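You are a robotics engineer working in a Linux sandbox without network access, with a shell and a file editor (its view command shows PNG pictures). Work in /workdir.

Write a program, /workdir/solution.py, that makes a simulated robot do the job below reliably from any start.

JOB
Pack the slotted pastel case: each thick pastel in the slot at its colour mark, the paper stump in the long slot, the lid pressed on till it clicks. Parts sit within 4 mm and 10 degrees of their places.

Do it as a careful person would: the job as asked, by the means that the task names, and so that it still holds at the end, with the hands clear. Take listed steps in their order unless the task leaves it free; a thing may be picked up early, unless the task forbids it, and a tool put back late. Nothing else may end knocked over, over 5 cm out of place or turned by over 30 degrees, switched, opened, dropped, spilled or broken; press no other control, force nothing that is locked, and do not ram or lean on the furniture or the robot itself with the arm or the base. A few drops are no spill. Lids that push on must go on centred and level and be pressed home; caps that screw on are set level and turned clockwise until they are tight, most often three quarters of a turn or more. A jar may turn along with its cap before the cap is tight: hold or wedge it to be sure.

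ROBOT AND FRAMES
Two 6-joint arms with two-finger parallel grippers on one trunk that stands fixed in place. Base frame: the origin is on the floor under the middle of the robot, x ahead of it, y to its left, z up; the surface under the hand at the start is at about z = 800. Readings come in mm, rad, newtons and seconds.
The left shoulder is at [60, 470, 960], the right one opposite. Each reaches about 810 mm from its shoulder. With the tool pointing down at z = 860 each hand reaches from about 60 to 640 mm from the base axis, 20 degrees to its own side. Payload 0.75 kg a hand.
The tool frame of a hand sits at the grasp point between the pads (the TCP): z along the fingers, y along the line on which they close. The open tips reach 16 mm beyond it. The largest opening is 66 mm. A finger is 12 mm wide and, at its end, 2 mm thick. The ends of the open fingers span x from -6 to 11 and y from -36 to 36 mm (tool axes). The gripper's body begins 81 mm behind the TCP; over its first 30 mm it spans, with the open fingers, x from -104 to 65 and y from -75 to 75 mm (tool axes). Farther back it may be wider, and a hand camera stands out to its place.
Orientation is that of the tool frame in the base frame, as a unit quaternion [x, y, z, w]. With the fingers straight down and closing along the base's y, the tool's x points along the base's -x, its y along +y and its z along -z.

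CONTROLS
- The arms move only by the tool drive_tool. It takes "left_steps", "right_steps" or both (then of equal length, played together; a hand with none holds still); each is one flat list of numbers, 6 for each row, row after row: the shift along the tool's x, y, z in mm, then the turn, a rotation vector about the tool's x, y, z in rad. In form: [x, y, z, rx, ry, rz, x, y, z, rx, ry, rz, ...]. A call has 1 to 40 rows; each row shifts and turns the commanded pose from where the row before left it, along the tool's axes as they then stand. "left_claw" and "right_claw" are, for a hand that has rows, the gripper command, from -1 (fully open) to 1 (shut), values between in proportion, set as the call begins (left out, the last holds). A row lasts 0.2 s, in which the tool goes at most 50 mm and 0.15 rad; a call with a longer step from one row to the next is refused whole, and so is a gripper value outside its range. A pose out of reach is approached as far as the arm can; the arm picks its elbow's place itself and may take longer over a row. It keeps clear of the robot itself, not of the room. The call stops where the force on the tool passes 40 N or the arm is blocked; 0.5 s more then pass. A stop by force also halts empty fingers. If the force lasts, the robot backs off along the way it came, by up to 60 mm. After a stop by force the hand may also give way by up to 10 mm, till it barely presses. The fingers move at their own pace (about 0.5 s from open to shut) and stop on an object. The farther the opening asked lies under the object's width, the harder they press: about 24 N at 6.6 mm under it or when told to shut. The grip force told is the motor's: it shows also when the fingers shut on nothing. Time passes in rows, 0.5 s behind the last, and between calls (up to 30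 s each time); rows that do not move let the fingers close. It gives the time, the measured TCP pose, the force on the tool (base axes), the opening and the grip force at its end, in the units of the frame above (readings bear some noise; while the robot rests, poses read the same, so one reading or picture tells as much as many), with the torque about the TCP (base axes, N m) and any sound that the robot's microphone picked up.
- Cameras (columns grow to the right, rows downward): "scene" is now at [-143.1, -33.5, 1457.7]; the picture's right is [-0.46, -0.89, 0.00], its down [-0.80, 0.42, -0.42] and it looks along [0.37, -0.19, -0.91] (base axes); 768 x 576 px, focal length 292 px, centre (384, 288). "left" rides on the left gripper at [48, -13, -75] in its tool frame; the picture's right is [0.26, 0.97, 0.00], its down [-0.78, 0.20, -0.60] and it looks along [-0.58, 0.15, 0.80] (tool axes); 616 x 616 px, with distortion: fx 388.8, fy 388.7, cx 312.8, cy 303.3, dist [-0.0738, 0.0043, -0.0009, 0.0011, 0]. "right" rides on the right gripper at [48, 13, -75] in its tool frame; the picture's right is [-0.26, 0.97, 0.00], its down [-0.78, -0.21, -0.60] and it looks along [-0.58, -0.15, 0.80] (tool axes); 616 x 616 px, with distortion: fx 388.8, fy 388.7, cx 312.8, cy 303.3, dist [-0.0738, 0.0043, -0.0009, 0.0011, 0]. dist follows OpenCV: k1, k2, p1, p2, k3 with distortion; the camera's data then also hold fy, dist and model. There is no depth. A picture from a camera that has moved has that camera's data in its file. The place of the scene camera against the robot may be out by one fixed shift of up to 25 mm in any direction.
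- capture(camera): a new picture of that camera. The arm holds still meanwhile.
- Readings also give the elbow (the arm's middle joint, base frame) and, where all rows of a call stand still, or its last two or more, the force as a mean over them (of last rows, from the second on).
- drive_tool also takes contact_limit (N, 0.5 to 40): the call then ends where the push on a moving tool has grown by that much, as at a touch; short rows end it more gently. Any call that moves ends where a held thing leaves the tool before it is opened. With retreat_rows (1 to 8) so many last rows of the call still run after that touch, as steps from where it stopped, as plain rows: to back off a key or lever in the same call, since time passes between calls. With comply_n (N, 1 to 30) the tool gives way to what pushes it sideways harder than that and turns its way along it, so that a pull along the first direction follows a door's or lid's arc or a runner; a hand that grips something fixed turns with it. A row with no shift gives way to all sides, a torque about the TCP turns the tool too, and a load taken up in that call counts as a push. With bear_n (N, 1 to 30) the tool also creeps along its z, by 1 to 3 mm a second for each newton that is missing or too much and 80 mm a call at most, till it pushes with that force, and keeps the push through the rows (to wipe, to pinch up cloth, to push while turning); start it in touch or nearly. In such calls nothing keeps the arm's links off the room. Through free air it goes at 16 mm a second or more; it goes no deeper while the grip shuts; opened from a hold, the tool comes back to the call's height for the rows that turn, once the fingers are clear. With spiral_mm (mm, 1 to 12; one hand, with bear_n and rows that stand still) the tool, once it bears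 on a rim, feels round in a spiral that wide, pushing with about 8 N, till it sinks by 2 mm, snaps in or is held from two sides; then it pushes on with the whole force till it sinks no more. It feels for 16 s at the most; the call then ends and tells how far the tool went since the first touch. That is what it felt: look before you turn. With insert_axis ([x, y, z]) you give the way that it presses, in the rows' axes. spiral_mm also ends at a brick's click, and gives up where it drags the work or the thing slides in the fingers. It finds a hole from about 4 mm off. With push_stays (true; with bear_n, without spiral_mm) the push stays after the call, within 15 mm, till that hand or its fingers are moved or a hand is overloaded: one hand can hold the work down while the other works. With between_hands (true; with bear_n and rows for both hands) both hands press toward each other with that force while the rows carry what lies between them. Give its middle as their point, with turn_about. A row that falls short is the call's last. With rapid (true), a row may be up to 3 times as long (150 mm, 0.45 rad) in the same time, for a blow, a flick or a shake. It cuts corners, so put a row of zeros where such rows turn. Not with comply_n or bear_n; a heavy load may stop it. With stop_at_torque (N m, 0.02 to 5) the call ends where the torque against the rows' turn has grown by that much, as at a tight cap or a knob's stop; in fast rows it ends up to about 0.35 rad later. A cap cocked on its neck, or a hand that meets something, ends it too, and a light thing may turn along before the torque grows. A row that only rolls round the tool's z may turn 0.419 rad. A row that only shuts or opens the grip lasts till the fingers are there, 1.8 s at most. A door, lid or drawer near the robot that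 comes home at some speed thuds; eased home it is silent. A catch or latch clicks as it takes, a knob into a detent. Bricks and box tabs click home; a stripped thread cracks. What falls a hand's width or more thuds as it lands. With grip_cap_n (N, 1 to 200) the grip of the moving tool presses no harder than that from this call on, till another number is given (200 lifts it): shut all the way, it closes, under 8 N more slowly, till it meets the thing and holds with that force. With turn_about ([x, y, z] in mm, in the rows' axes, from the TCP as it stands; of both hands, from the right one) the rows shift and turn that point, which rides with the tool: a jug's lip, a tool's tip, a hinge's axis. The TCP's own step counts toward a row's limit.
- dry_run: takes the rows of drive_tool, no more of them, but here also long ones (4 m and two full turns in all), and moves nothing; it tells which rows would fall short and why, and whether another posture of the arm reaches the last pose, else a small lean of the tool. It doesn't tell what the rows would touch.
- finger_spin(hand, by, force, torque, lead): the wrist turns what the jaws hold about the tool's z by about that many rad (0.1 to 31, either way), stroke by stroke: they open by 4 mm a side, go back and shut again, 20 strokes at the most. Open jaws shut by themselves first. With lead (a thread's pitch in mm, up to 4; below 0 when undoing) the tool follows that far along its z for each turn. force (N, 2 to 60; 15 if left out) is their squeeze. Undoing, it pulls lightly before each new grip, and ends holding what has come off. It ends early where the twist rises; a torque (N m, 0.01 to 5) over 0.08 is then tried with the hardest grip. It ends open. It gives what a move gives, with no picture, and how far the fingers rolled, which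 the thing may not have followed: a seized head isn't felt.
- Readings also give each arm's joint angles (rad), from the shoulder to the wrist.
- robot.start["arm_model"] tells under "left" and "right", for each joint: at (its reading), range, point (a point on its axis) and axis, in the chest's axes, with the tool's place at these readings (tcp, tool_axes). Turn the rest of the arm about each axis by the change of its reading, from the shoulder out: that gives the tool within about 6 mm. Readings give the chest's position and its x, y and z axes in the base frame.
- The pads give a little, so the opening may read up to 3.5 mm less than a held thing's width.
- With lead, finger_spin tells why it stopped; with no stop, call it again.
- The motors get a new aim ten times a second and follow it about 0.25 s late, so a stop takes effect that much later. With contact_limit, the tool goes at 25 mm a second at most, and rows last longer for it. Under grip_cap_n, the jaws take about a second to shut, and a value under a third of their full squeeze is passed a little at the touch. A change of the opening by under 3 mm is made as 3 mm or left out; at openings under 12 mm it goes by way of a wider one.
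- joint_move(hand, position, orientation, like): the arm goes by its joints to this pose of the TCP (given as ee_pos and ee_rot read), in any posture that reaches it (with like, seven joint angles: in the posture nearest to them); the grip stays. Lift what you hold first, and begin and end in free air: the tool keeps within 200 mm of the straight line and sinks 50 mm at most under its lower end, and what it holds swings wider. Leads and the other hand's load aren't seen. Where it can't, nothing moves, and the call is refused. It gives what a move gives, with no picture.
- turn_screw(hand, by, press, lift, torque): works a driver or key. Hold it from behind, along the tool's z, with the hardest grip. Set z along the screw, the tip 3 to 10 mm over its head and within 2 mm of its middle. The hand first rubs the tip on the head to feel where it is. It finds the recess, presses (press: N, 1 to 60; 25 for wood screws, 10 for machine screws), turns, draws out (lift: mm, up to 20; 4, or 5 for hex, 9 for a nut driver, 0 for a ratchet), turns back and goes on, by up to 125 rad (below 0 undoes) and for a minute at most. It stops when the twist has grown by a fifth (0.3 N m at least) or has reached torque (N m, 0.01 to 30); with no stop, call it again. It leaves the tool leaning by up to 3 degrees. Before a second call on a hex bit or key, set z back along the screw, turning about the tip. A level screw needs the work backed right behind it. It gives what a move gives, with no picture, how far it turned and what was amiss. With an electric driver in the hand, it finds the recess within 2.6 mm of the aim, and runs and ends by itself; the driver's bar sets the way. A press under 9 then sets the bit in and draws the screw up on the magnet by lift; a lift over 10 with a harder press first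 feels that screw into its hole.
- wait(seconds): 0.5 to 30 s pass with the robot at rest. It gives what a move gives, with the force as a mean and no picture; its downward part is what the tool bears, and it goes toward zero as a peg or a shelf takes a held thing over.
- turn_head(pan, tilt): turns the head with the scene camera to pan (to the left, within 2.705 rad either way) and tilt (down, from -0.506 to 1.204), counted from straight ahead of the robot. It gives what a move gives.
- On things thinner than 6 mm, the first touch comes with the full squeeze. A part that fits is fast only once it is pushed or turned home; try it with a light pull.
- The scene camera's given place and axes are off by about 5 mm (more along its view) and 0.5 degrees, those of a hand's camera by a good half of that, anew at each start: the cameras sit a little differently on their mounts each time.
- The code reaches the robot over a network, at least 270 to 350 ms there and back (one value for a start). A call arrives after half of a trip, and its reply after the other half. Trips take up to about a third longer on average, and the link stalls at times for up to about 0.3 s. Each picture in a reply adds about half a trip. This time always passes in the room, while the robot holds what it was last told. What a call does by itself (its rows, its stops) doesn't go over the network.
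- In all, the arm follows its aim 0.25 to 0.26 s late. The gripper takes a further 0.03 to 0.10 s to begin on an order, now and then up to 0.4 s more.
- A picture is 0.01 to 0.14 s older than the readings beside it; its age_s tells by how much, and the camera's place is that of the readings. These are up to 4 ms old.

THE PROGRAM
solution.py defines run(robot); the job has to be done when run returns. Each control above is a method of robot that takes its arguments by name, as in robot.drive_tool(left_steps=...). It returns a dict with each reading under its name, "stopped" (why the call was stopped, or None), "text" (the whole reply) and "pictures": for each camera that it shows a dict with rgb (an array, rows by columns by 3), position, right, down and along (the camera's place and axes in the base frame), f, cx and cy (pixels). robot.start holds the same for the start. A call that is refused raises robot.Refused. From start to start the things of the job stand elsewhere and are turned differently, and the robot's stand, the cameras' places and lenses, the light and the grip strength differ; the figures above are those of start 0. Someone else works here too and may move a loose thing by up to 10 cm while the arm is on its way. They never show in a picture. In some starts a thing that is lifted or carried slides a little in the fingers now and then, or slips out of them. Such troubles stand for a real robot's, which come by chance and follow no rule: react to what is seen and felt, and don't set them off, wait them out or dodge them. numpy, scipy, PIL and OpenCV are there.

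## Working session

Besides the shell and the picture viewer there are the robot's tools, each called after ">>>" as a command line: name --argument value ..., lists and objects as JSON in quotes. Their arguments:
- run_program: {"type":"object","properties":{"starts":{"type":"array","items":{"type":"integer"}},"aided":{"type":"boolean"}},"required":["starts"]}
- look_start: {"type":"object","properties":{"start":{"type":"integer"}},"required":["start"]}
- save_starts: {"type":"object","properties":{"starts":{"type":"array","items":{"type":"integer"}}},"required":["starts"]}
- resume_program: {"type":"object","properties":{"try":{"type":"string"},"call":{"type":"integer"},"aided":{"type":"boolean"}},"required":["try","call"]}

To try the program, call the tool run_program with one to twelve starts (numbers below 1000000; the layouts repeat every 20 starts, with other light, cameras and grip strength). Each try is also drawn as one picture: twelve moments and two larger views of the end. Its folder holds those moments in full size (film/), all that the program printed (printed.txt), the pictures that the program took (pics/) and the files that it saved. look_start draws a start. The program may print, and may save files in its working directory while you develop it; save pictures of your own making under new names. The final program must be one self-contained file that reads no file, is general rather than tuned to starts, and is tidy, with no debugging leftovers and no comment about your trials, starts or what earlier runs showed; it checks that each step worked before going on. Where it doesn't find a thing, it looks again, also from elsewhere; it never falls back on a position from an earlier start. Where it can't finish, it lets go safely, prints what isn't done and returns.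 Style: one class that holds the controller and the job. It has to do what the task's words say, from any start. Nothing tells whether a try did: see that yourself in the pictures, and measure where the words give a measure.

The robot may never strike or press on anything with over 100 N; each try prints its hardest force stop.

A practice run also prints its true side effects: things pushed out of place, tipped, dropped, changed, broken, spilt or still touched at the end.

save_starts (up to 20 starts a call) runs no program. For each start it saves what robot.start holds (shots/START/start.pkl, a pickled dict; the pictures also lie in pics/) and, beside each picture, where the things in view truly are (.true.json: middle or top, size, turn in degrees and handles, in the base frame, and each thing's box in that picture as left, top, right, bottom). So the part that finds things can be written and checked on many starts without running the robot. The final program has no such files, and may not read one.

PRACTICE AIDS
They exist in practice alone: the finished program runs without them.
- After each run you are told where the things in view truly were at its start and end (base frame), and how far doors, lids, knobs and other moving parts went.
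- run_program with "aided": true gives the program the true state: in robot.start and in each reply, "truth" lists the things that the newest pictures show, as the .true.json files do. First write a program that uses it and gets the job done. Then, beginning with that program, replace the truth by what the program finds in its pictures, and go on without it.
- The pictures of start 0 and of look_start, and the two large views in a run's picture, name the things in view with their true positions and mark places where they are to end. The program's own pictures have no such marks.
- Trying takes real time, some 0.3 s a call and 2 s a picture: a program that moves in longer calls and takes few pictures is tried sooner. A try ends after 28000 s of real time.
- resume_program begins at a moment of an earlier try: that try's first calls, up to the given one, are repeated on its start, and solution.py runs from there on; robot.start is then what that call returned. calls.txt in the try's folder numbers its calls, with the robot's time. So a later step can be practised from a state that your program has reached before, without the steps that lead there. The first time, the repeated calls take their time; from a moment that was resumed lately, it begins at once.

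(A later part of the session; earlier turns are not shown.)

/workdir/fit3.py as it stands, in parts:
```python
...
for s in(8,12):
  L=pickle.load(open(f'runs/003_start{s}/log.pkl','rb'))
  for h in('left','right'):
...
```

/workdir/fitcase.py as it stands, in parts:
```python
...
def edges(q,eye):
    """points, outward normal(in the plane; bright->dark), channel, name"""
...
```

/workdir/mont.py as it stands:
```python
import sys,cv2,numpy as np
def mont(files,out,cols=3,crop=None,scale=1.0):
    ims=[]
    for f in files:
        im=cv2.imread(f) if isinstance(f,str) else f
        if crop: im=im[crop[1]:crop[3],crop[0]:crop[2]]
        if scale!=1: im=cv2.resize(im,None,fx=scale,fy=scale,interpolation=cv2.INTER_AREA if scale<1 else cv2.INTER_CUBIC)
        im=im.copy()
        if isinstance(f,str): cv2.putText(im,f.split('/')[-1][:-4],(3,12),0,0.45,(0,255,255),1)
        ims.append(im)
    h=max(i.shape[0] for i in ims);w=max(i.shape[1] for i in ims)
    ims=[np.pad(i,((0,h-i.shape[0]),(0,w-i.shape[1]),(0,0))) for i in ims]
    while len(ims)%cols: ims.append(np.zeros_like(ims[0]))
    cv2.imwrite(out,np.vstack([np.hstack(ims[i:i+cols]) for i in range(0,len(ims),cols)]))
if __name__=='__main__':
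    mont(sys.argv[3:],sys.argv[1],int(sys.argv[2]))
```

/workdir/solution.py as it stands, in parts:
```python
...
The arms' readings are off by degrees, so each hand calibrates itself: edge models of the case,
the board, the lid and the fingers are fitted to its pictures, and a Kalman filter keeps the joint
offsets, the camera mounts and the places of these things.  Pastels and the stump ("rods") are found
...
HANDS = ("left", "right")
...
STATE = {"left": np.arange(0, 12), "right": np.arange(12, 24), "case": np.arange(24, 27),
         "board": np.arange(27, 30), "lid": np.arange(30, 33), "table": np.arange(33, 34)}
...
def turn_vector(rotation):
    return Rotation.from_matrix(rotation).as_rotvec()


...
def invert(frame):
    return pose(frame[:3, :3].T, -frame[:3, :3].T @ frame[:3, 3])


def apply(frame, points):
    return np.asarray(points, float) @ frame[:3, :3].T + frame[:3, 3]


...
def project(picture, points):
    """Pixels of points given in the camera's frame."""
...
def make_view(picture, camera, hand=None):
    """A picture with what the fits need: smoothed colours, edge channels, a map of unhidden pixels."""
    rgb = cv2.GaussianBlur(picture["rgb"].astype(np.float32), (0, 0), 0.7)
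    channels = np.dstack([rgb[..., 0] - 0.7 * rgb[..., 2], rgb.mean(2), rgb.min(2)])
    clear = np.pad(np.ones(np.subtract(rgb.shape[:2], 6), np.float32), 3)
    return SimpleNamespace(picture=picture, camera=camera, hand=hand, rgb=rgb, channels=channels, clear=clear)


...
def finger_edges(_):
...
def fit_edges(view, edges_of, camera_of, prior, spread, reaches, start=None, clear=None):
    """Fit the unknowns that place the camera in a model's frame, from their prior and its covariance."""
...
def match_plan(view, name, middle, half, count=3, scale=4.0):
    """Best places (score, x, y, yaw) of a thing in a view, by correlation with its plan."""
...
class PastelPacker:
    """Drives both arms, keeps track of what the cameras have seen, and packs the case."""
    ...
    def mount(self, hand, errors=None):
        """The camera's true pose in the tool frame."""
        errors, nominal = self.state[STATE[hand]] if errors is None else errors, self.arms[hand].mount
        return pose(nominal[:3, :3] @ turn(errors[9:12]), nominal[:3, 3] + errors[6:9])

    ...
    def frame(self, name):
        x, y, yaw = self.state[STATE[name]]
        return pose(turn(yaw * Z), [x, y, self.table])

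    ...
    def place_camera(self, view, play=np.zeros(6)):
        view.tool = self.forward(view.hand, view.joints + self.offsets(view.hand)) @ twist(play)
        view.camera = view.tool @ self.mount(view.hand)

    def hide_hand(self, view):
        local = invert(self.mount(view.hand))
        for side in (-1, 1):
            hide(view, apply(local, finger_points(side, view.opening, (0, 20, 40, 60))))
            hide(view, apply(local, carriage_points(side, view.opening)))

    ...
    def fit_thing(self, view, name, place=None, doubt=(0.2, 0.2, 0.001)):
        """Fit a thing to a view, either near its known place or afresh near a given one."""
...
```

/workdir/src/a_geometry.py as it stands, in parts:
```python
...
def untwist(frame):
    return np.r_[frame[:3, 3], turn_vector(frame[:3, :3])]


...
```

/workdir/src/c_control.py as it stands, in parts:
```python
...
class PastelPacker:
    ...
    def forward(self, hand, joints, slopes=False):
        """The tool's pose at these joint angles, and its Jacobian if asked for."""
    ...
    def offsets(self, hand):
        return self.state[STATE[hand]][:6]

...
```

View /tmp/m.png

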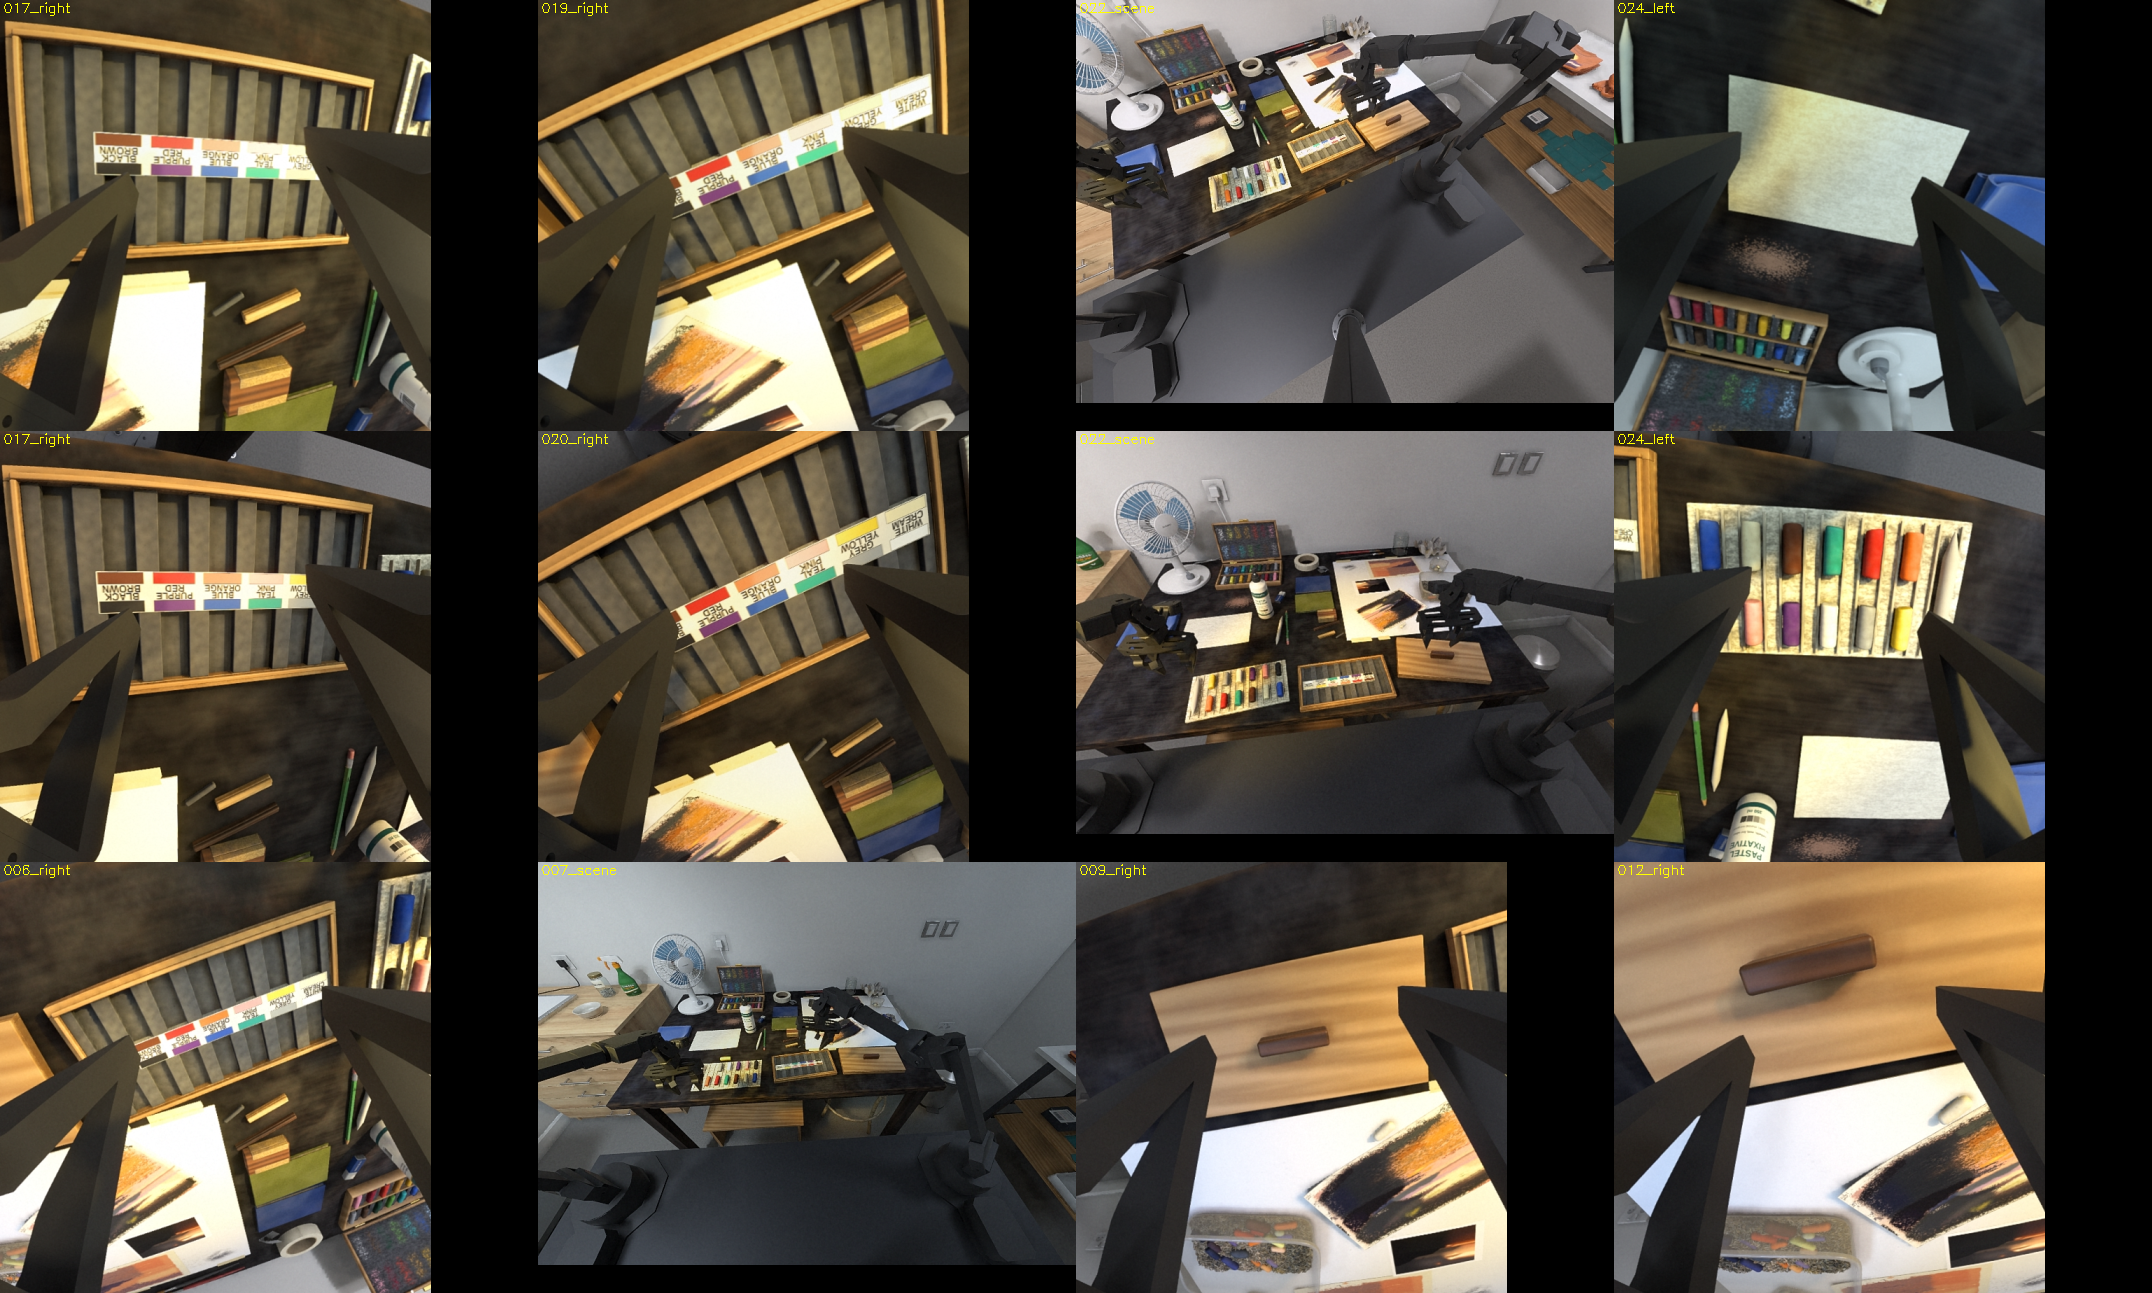

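```bash
cd /workdir && cat runs/004_start8/pics/024_left.json; echo; head -5 runs/004_start8/calls.txt | cut -c1-200; cat > rp.py <<'E'
import pickle,json,glob,os,sys,cv2,numpy as np
import solution as S
from solution import *
from mont import mont
def loadpic(f):
    d=json.load(open(f[:-4]+'.json')); d=d.get('camera',d) if isinstance(d.get('camera'),dict) else d
    d['rgb']=cv2.imread(f)[...,::-1].copy(); return d
class Run:
    def __init__(s,name):
        s.dir=name if os.path.isdir(name) else sorted(glob.glob(f'runs/{name}*'))[-1]
        s.log,st=pickle.load(open(s.dir+'/log.pkl','rb'))[:2]
        st['pictures']={c:loadpic(f) for c in('left','right','scene') for f in glob.glob(f'{s.dir}/pics/000_{c}.png')}
        s.files=[f for f in sorted(glob.glob(s.dir+'/pics/*.png'),key=lambda f:int(os.path.basename(f).split('_')[0])) if not os.path.basename(f).startswith('000')]
        s.p=PastelPacker(SimpleNamespace(start=st)); s.e={e['n']:e for e in s.log}
    def file(s,n): return s.files[n-1]
    def view(s,n,before=False):
        e=s.e[n]; p=s.p
        src=e
        if before:
            i=s.log.index(e) if False else [k for k,x in enumerate(s.log) if x is e][0]
            src=s.log[i-1] if i else None
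        if src: p.state,p.spread=src['state'].copy(),src['spread'].copy()
        v=make_view(loadpic(s.file(n)),None,e['hand']); v.joints=e['joints']; v.opening=e['opening']; v.fits={}; v.n=n
        p.hide_hand(v); p.place_camera(v)
        if not before: v.camera,v.tool=e['camera'],e['tool']
        return v
def canvas(v,k=1):
    im=v.picture['rgb'][...,::-1].copy()
    return cv2.resize(im,None,fx=k,fy=k,interpolation=cv2.INTER_CUBIC) if k!=1 else im
def dots(im,px,col=(0,255,0),k=1):
    for q in px: cv2.circle(im,tuple(np.round((np.clip(q,-999,9999)+.5)*k-.5).astype(int).tolist()),1,col,-1)
def draw_model(im,v,frame,edges,col=(0,255,0),k=1):
    cam=invert(frame)@v.camera
    dots(im,project(v.picture,apply(invert(cam),edges(cam[:3,3]).points)),col,k)
E
cat > t1.py <<'E'
from rp import *
ims=[]
r=Run('004_start8')
for n in(10,11,12,13):
    v=r.view(n); p=r.p; im=canvas(v); draw_model(im,v,p.frame('board'),board_edges)
    c=match_plan(v,'board',p.frame('board')[:3,3],(120,120)); print(n,np.array(c)*[100,1,1,57.3],p.table)
    for pl in c:
        f=p.fit_thing(v,'board',pl[1:],(8,8,.08)); print('   ',f.count,f.shown,round(f.share,2),round(f.surprise),f.value[12:16])
    ims.append(im)
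r=Run('004_start16')
for n in(5,6):
    v=r.view(n); p=r.p; im=canvas(v)
    index=STATE['right']; prior,spread=p.state[index],p.spread[np.ix_(index,index)]
    dots(im,project(v.picture,apply(invert(p.mount('right')),finger_edges(0).points)),(0,0,255))
    fs=[fit_edges(v,finger_edges,lambda x:p.mount('right',x),prior,spread,(14,8,4,2),prior+np.r_[np.zeros(6),s,np.zeros(3)],np.ones_like(v.clear)) for s in np.r_[[np.zeros(3)],3*np.eye(3),-3*np.eye(3)]]
    print([(f.count,f.shown,round(f.surprise),f.value[6:9]) for f in fs])
    f=max(fs,key=lambda f:f.count)
    dots(im,project(v.picture,apply(invert(p.mount('right',f.value)),finger_edges(0).points)))
    ims.append(im)
mont(ims,'/tmp/m.png',3)
E
python3 t1.py
```

```text
{"position": [309.2, 206.9, 1089.8], "right": [-0.2468, 0.9659, 0.079], "down": [0.9179, 0.2068, 0.3386], "along": [0.3107, 0.1562, -0.9376], "f": 388.8, "cx": 312.8, "cy": 303.3, "fy": 388.7, "dist": [-0.0738, 0.0043, -0.0009, 0.0011, 0], "model": "radial", "age_s": 0.022}
1 2.4 s drive_tool
2 5.8 s drive_tool
3 6.2 s capture
4 10.2 s drive_tool
5 10.5 s capture
10 [[  58.2  338.   266.   -78. ]
 [  40.9  354.   254.   -54. ]
 [  30.7  278.   302.  -174. ]] 793.679804971012
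    103 131 0.34 2 [340.3 262.   -1.4 793.8]
    24 131 0.12 4 [355.1 255.4  -1.1 793.6]
    61 100 0.51 2 [275.2 297.1  -3.  793.8]
11 [[  64.2  334.   270.   -78. ]
 [  36.9  346.   254.   -54. ]
 [  35.3  338.   330.  -102. ]] 793.679804971012
    114 132 0.56 1 [333.9 267.2  -1.4 793.8]
    23 133 0.16 1 [349.2 254.   -0.9 793.6]
    25 133 0.16 5 [337.8 331.1  -1.7 793.8]
12 [[  48.2  349.9  231.2  -78. ]
 [  41.7  365.9  251.2  -54. ]
 [  37.1  273.9  283.2 -168. ]] 793.8008395597974
    53 53 1.0 0 [350.4 232.3  -1.4 793.8]
    11 92 0.11 1 [367.3 248.9  -0.9 793.8]
    69 71 0.96 3 [275.2 281.7  -2.9 793.9]
13 [[  59.1  338.8  263.6  -84. ]
 [  36.   362.8  251.6  -60. ]
 [  33.3  334.8  251.6 -108. ]] 793.7490642289437
    88 118 0.58 0 [342.3 263.3  -1.5 793.7]
    13 116 0.05 0 [362.6 252.1  -1.1 793.7]
    18 110 0.11 1 [333.4 253.3  -1.8 793.7]
[(11, 70, 1, array([ 3.8, -8.4, -2.3])), (9, 70, 1, array([ 4.2, -8.7,  0.8])), (7, 70, 1, array([ 4.2, -6.7, -1.8])), (10, 70, 0, array([ 4.2, -8.6, -1.8])), (28, 70, 9, array([ 0.3, -7.2, -3.6])), (9, 70, 0, array([ 4. , -8.6, -1.7])), (11, 70, 3, array([ 4.3, -8.8, -5.2]))]
[(31, 70, 13, array([ 0.4, -7.4, -3.9])), (10, 70, 0, array([ 4.5, -8.8,  1.3])), (30, 70, 13, array([ 0.4, -7.4, -3.9])), (30, 70, 13, array([ 0.5, -7.5, -4. ])), (31, 70, 13, array([ 0.4, -7.4, -3.9])), (10, 70, 0, array([ 4.5, -8.7,  1.3])), (31, 70, 13, array([ 0.4, -7.4, -3.9]))]
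```

View /tmp/m.png

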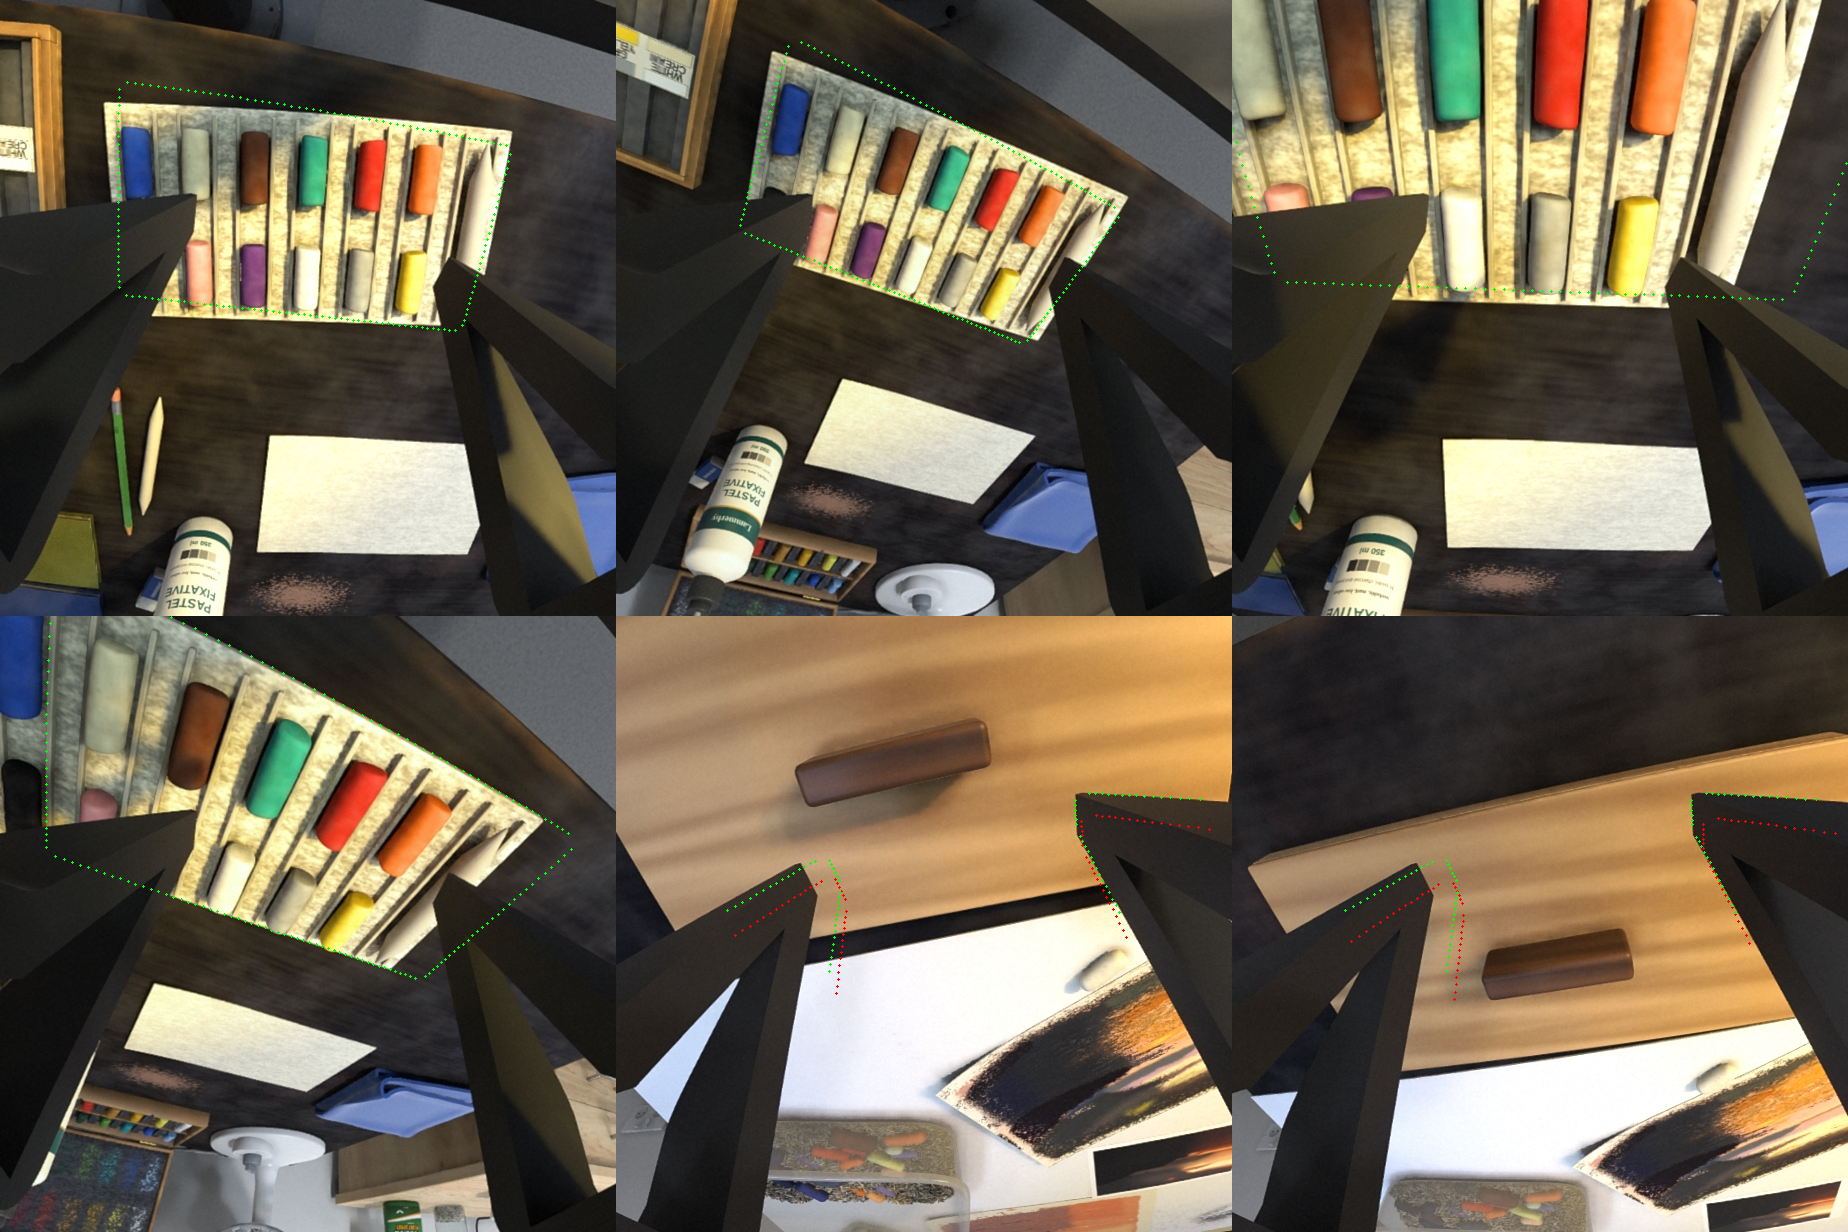

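```bash
cd /workdir && python3 - <<'E'
import pickle
from solution import *
for n in range(20):
    st=pickle.load(open(f'shots/{n}/start.pkl','rb')); p=PastelPacker(SimpleNamespace(start=st))
    print(n,*[(h,p.arms[h].mount[:3,3].round(1),turn_vector(p.arms[h].mount[:3,:3]).round(2).tolist(),st['pictures'][h]['f'],st[h+'_width']) for h in HANDS])
E
cat runs/004_start16/pics/012_right.json; python3 - <<'E'
import sys; sys.path.insert(0,'/workdir')
from mont import mont
import os; os.chdir('/workdir')
mont([f'shots/{n}/pics/000_right.png' for n in range(20)],'/tmp/m.png',5,crop=(100,120,560,400),scale=0.8)
E
```

```text
0 ('left', array([ 49.1, -12.6, -75.2]), [-0.54, -0.42, 1.26], 388.8, 66.0) ('right', array([ 48.4,  13.2, -73.9]), [-0.45, -0.59, 1.76], 388.8, 66.0)
1 ('left', array([ 47.2, -12.4, -75.2]), [-0.54, -0.42, 1.26], 388.8, 66.0) ('right', array([ 47.7,  12.6, -73.7]), [-0.45, -0.58, 1.76], 388.8, 66.0)
2 ('left', array([ 48.8, -12.2, -75.1]), [-0.55, -0.42, 1.26], 388.8, 66.1) ('right', array([ 48.5,  13. , -73.5]), [-0.45, -0.58, 1.76], 388.8, 66.1)
3 ('left', array([ 49.6, -13.1, -75.6]), [-0.54, -0.42, 1.27], 388.8, 66.0) ('right', array([ 48.7,  12.9, -73.7]), [-0.45, -0.58, 1.76], 388.8, 66.0)
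4 ('left', array([ 48.3, -13.8, -75.6]), [-0.54, -0.42, 1.26], 388.8, 66.1) ('right', array([ 48.3,  12.3, -73.6]), [-0.45, -0.58, 1.76], 388.8, 66.1)
5 ('left', array([ 49.5, -12.6, -75.7]), [-0.54, -0.42, 1.26], 388.8, 66.0) ('right', array([ 48.6,  13.1, -73.5]), [-0.45, -0.58, 1.76], 388.8, 66.0)
6 ('left', array([ 48. , -11.7, -75.2]), [-0.54, -0.42, 1.26], 388.8, 66.0) ('right', array([ 48.1,  13.3, -73.7]), [-0.45, -0.58, 1.76], 388.8, 66.0)
7 ('left', array([ 49.1, -13.3, -75.4]), [-0.54, -0.42, 1.26], 388.8, 66.0) ('right', array([ 48.5,  12.8, -73.3]), [-0.45, -0.58, 1.76], 388.8, 66.0)
8 ('left', array([ 47.4, -12.1, -75.4]), [-0.54, -0.42, 1.26], 388.8, 66.0) ('right', array([ 47.9,  12.7, -73.8]), [-0.45, -0.58, 1.76], 388.8, 66.0)
9 ('left', array([ 47.1, -12.6, -75.4]), [-0.54, -0.42, 1.26], 388.8, 65.9) ('right', array([ 47.8,  12.9, -73.8]), [-0.45, -0.59, 1.76], 388.8, 65.9)
10 ('left', array([ 47.3, -13.1, -75.5]), [-0.54, -0.42, 1.27], 388.8, 66.0) ('right', array([ 47.7,  12.8, -73.6]), [-0.45, -0.58, 1.76], 388.8, 66.0)
11 ('left', array([ 49.3, -13.3, -75.5]), [-0.54, -0.42, 1.26], 388.8, 65.9) ('right', array([ 48.4,  12.8, -73.6]), [-0.45, -0.58, 1.76], 388.8, 65.9)
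12 ('left', array([ 47.1, -13.4, -75.5]), [-0.54, -0.42, 1.26], 388.8, 66.0) ('right', array([ 48.1,  12.9, -73.3]), [-0.45, -0.58, 1.76], 388.8, 66.0)
13 ('left', array([ 47.2, -13. , -75.6]), [-0.54, -0.42, 1.26], 388.8, 66.0) ('right', array([ 48. ,  12.4, -74. ]), [-0.45, -0.58, 1.76], 388.8, 66.0)
14 ('left', array([ 47.1, -13.3, -75.5]), [-0.54, -0.42, 1.26], 388.8, 66.0) ('right', array([ 48. ,  12.5, -73.7]), [-0.45, -0.58, 1.76], 388.8, 66.0)
15 ('left', array([ 47.9, -11.4, -75.3]), [-0.54, -0.42, 1.26], 388.8, 66.0) ('right', array([ 48. ,  12.9, -73.4]), [-0.45, -0.58, 1.76], 388.8, 66.0)
16 ('left', array([ 48.3, -11.9, -75.3]), [-0.55, -0.42, 1.27], 388.8, 66.0) ('right', array([ 48.1,  13.2, -73.9]), [-0.45, -0.58, 1.76], 388.8, 66.0)
17 ('left', array([ 47.9, -11.9, -75.2]), [-0.54, -0.42, 1.26], 388.8, 66.0) ('right', array([ 47.8,  12.6, -73.9]), [-0.44, -0.58, 1.76], 388.8, 66.0)
18 ('left', array([ 47.6, -12.1, -75.6]), [-0.54, -0.42, 1.27], 388.8, 66.0) ('right', array([ 47.9,  12.9, -74.1]), [-0.44, -0.58, 1.76], 388.8, 66.0)
19 ('left', array([ 48.4, -13.7, -75.5]), [-0.54, -0.42, 1.26], 388.8, 66.1) ('right', array([ 48.5,  12.6, -73.5]), [-0.45, -0.58, 1.76], 388.8, 66.1)
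{"position": [527.7, -331.7, 992.2], "right": [0.2966, 0.955, -0.0014], "down": [0.8301, -0.2571, 0.4949], "along": [0.4722, -0.1479, -0.869], "f": 388.8, "cx": 312.8, "cy": 303.3, "fy": 388.7, "dist": [-0.0738, 0.0043, -0.0009, 0.0011, 0], "model": "radial", "age_s": 0.024}
```

View /tmp/m.png

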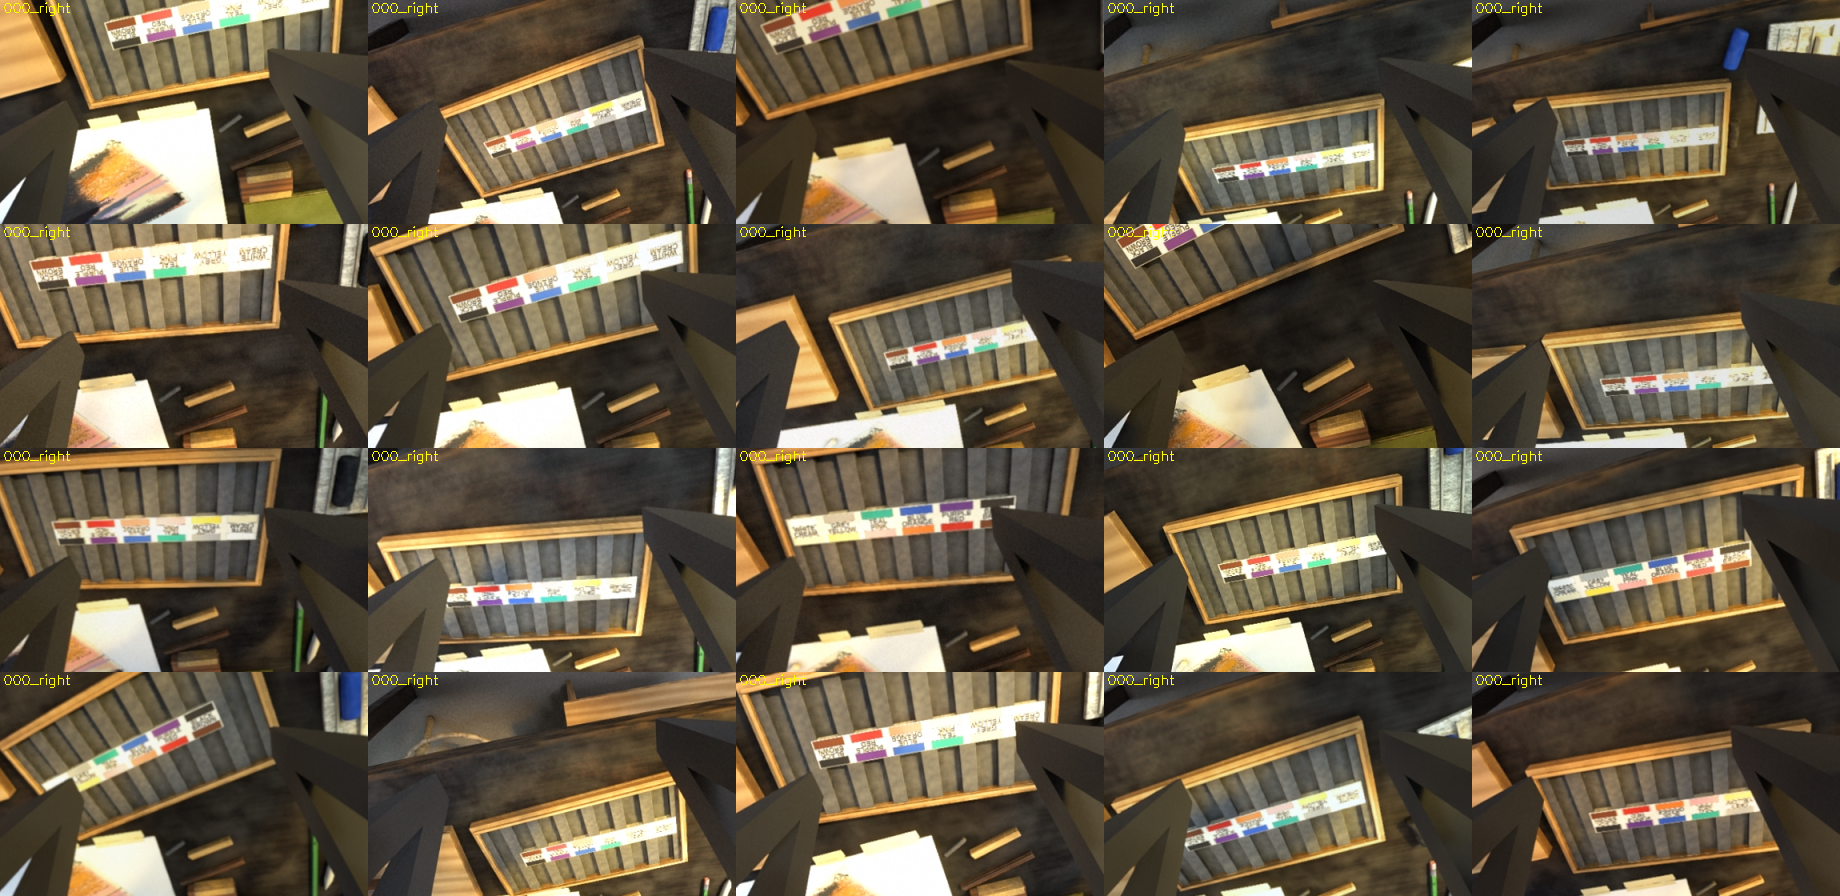

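```bash
cd /workdir && cat > t1.py <<'E'
from rp import *
for name in('004_start0','004_start8','004_start16'):
    r=Run(name); out=[]
    for e in r.log:
        v=r.view(e['n']); p=r.p; h=e['hand']
        a=p.forward(h,v.joints+p.offsets(h)); d=untwist(invert(a)@e['tools'][h])
        out.append(h[0]+str((d*[1,1,1,1e3,1e3,1e3]).round(1)))
    print(name,*out[::2],sep='\n')
E
python3 t1.py
```

```text
004_start0
r[ 0.5  0.5  0.1  0.5  1.5 -2.1]
r[-0.2  0.6  0.   1.2  0.3 -0.6]
r[ 0.2  0.5  0.1  0.2  0.7 -0.2]
l[ 0.2  0.1 -0.  -0.8  1.  -1.4]
l[ 0.1 -0.1  0.1  0.4 -1.9 -1. ]
l[-0.   0.6 -0.1 -0.9 -1.3 -2.4]
l[ 0.   0.1 -0.2  0.4 -1.7  0. ]
l[ 0.3 -0.1  0.3 -0.1  0.2 -0.1]
l[ 0.3 -0.1  0.2 -0.9 -1.3  1.3]
r[-0.1  0.3 -0.   0.8 -0.3  0.1]
r[0.  0.3 0.1 1.6 0.6 0.8]
004_start8
r[ 0.2 -0.5  0.2 -0.2  0.7  0.1]
r[-0.2 -0.3  0.3  0.5  2.1  0.8]
r[ 0.6  0.2  0.2 -1.9  3.6  1.4]
l[-0.4 -0.2 -0.   0.7 -0.5 -0.8]
l[-0.3  0.1 -0.1 -0.8  1.7  0.1]
l[-0.9  0.2  0.1 -0.8  1.7 -1.2]
l[-0.1 -0.1  0.2 -0.3  2.2 -2.1]
l[ 0.   0.1  0.   0.9  1.2 -1.9]
l[-0.2 -0.2  0.1  0.1  1.2 -1. ]
r[-0.2 -0.2  0.1  0.   0.9  2.4]
r[-0.3 -0.2  0.2  0.7  0.9  0.5]
004_start16
r[ 0.   0.6 -0.1 -0.1  0.4 -0.3]
r[ 0.   0.2 -0.2 -0.6  1.7  0.4]
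r[-0.1  0.1 -0.5 -0.6  1.2  0.6]
```

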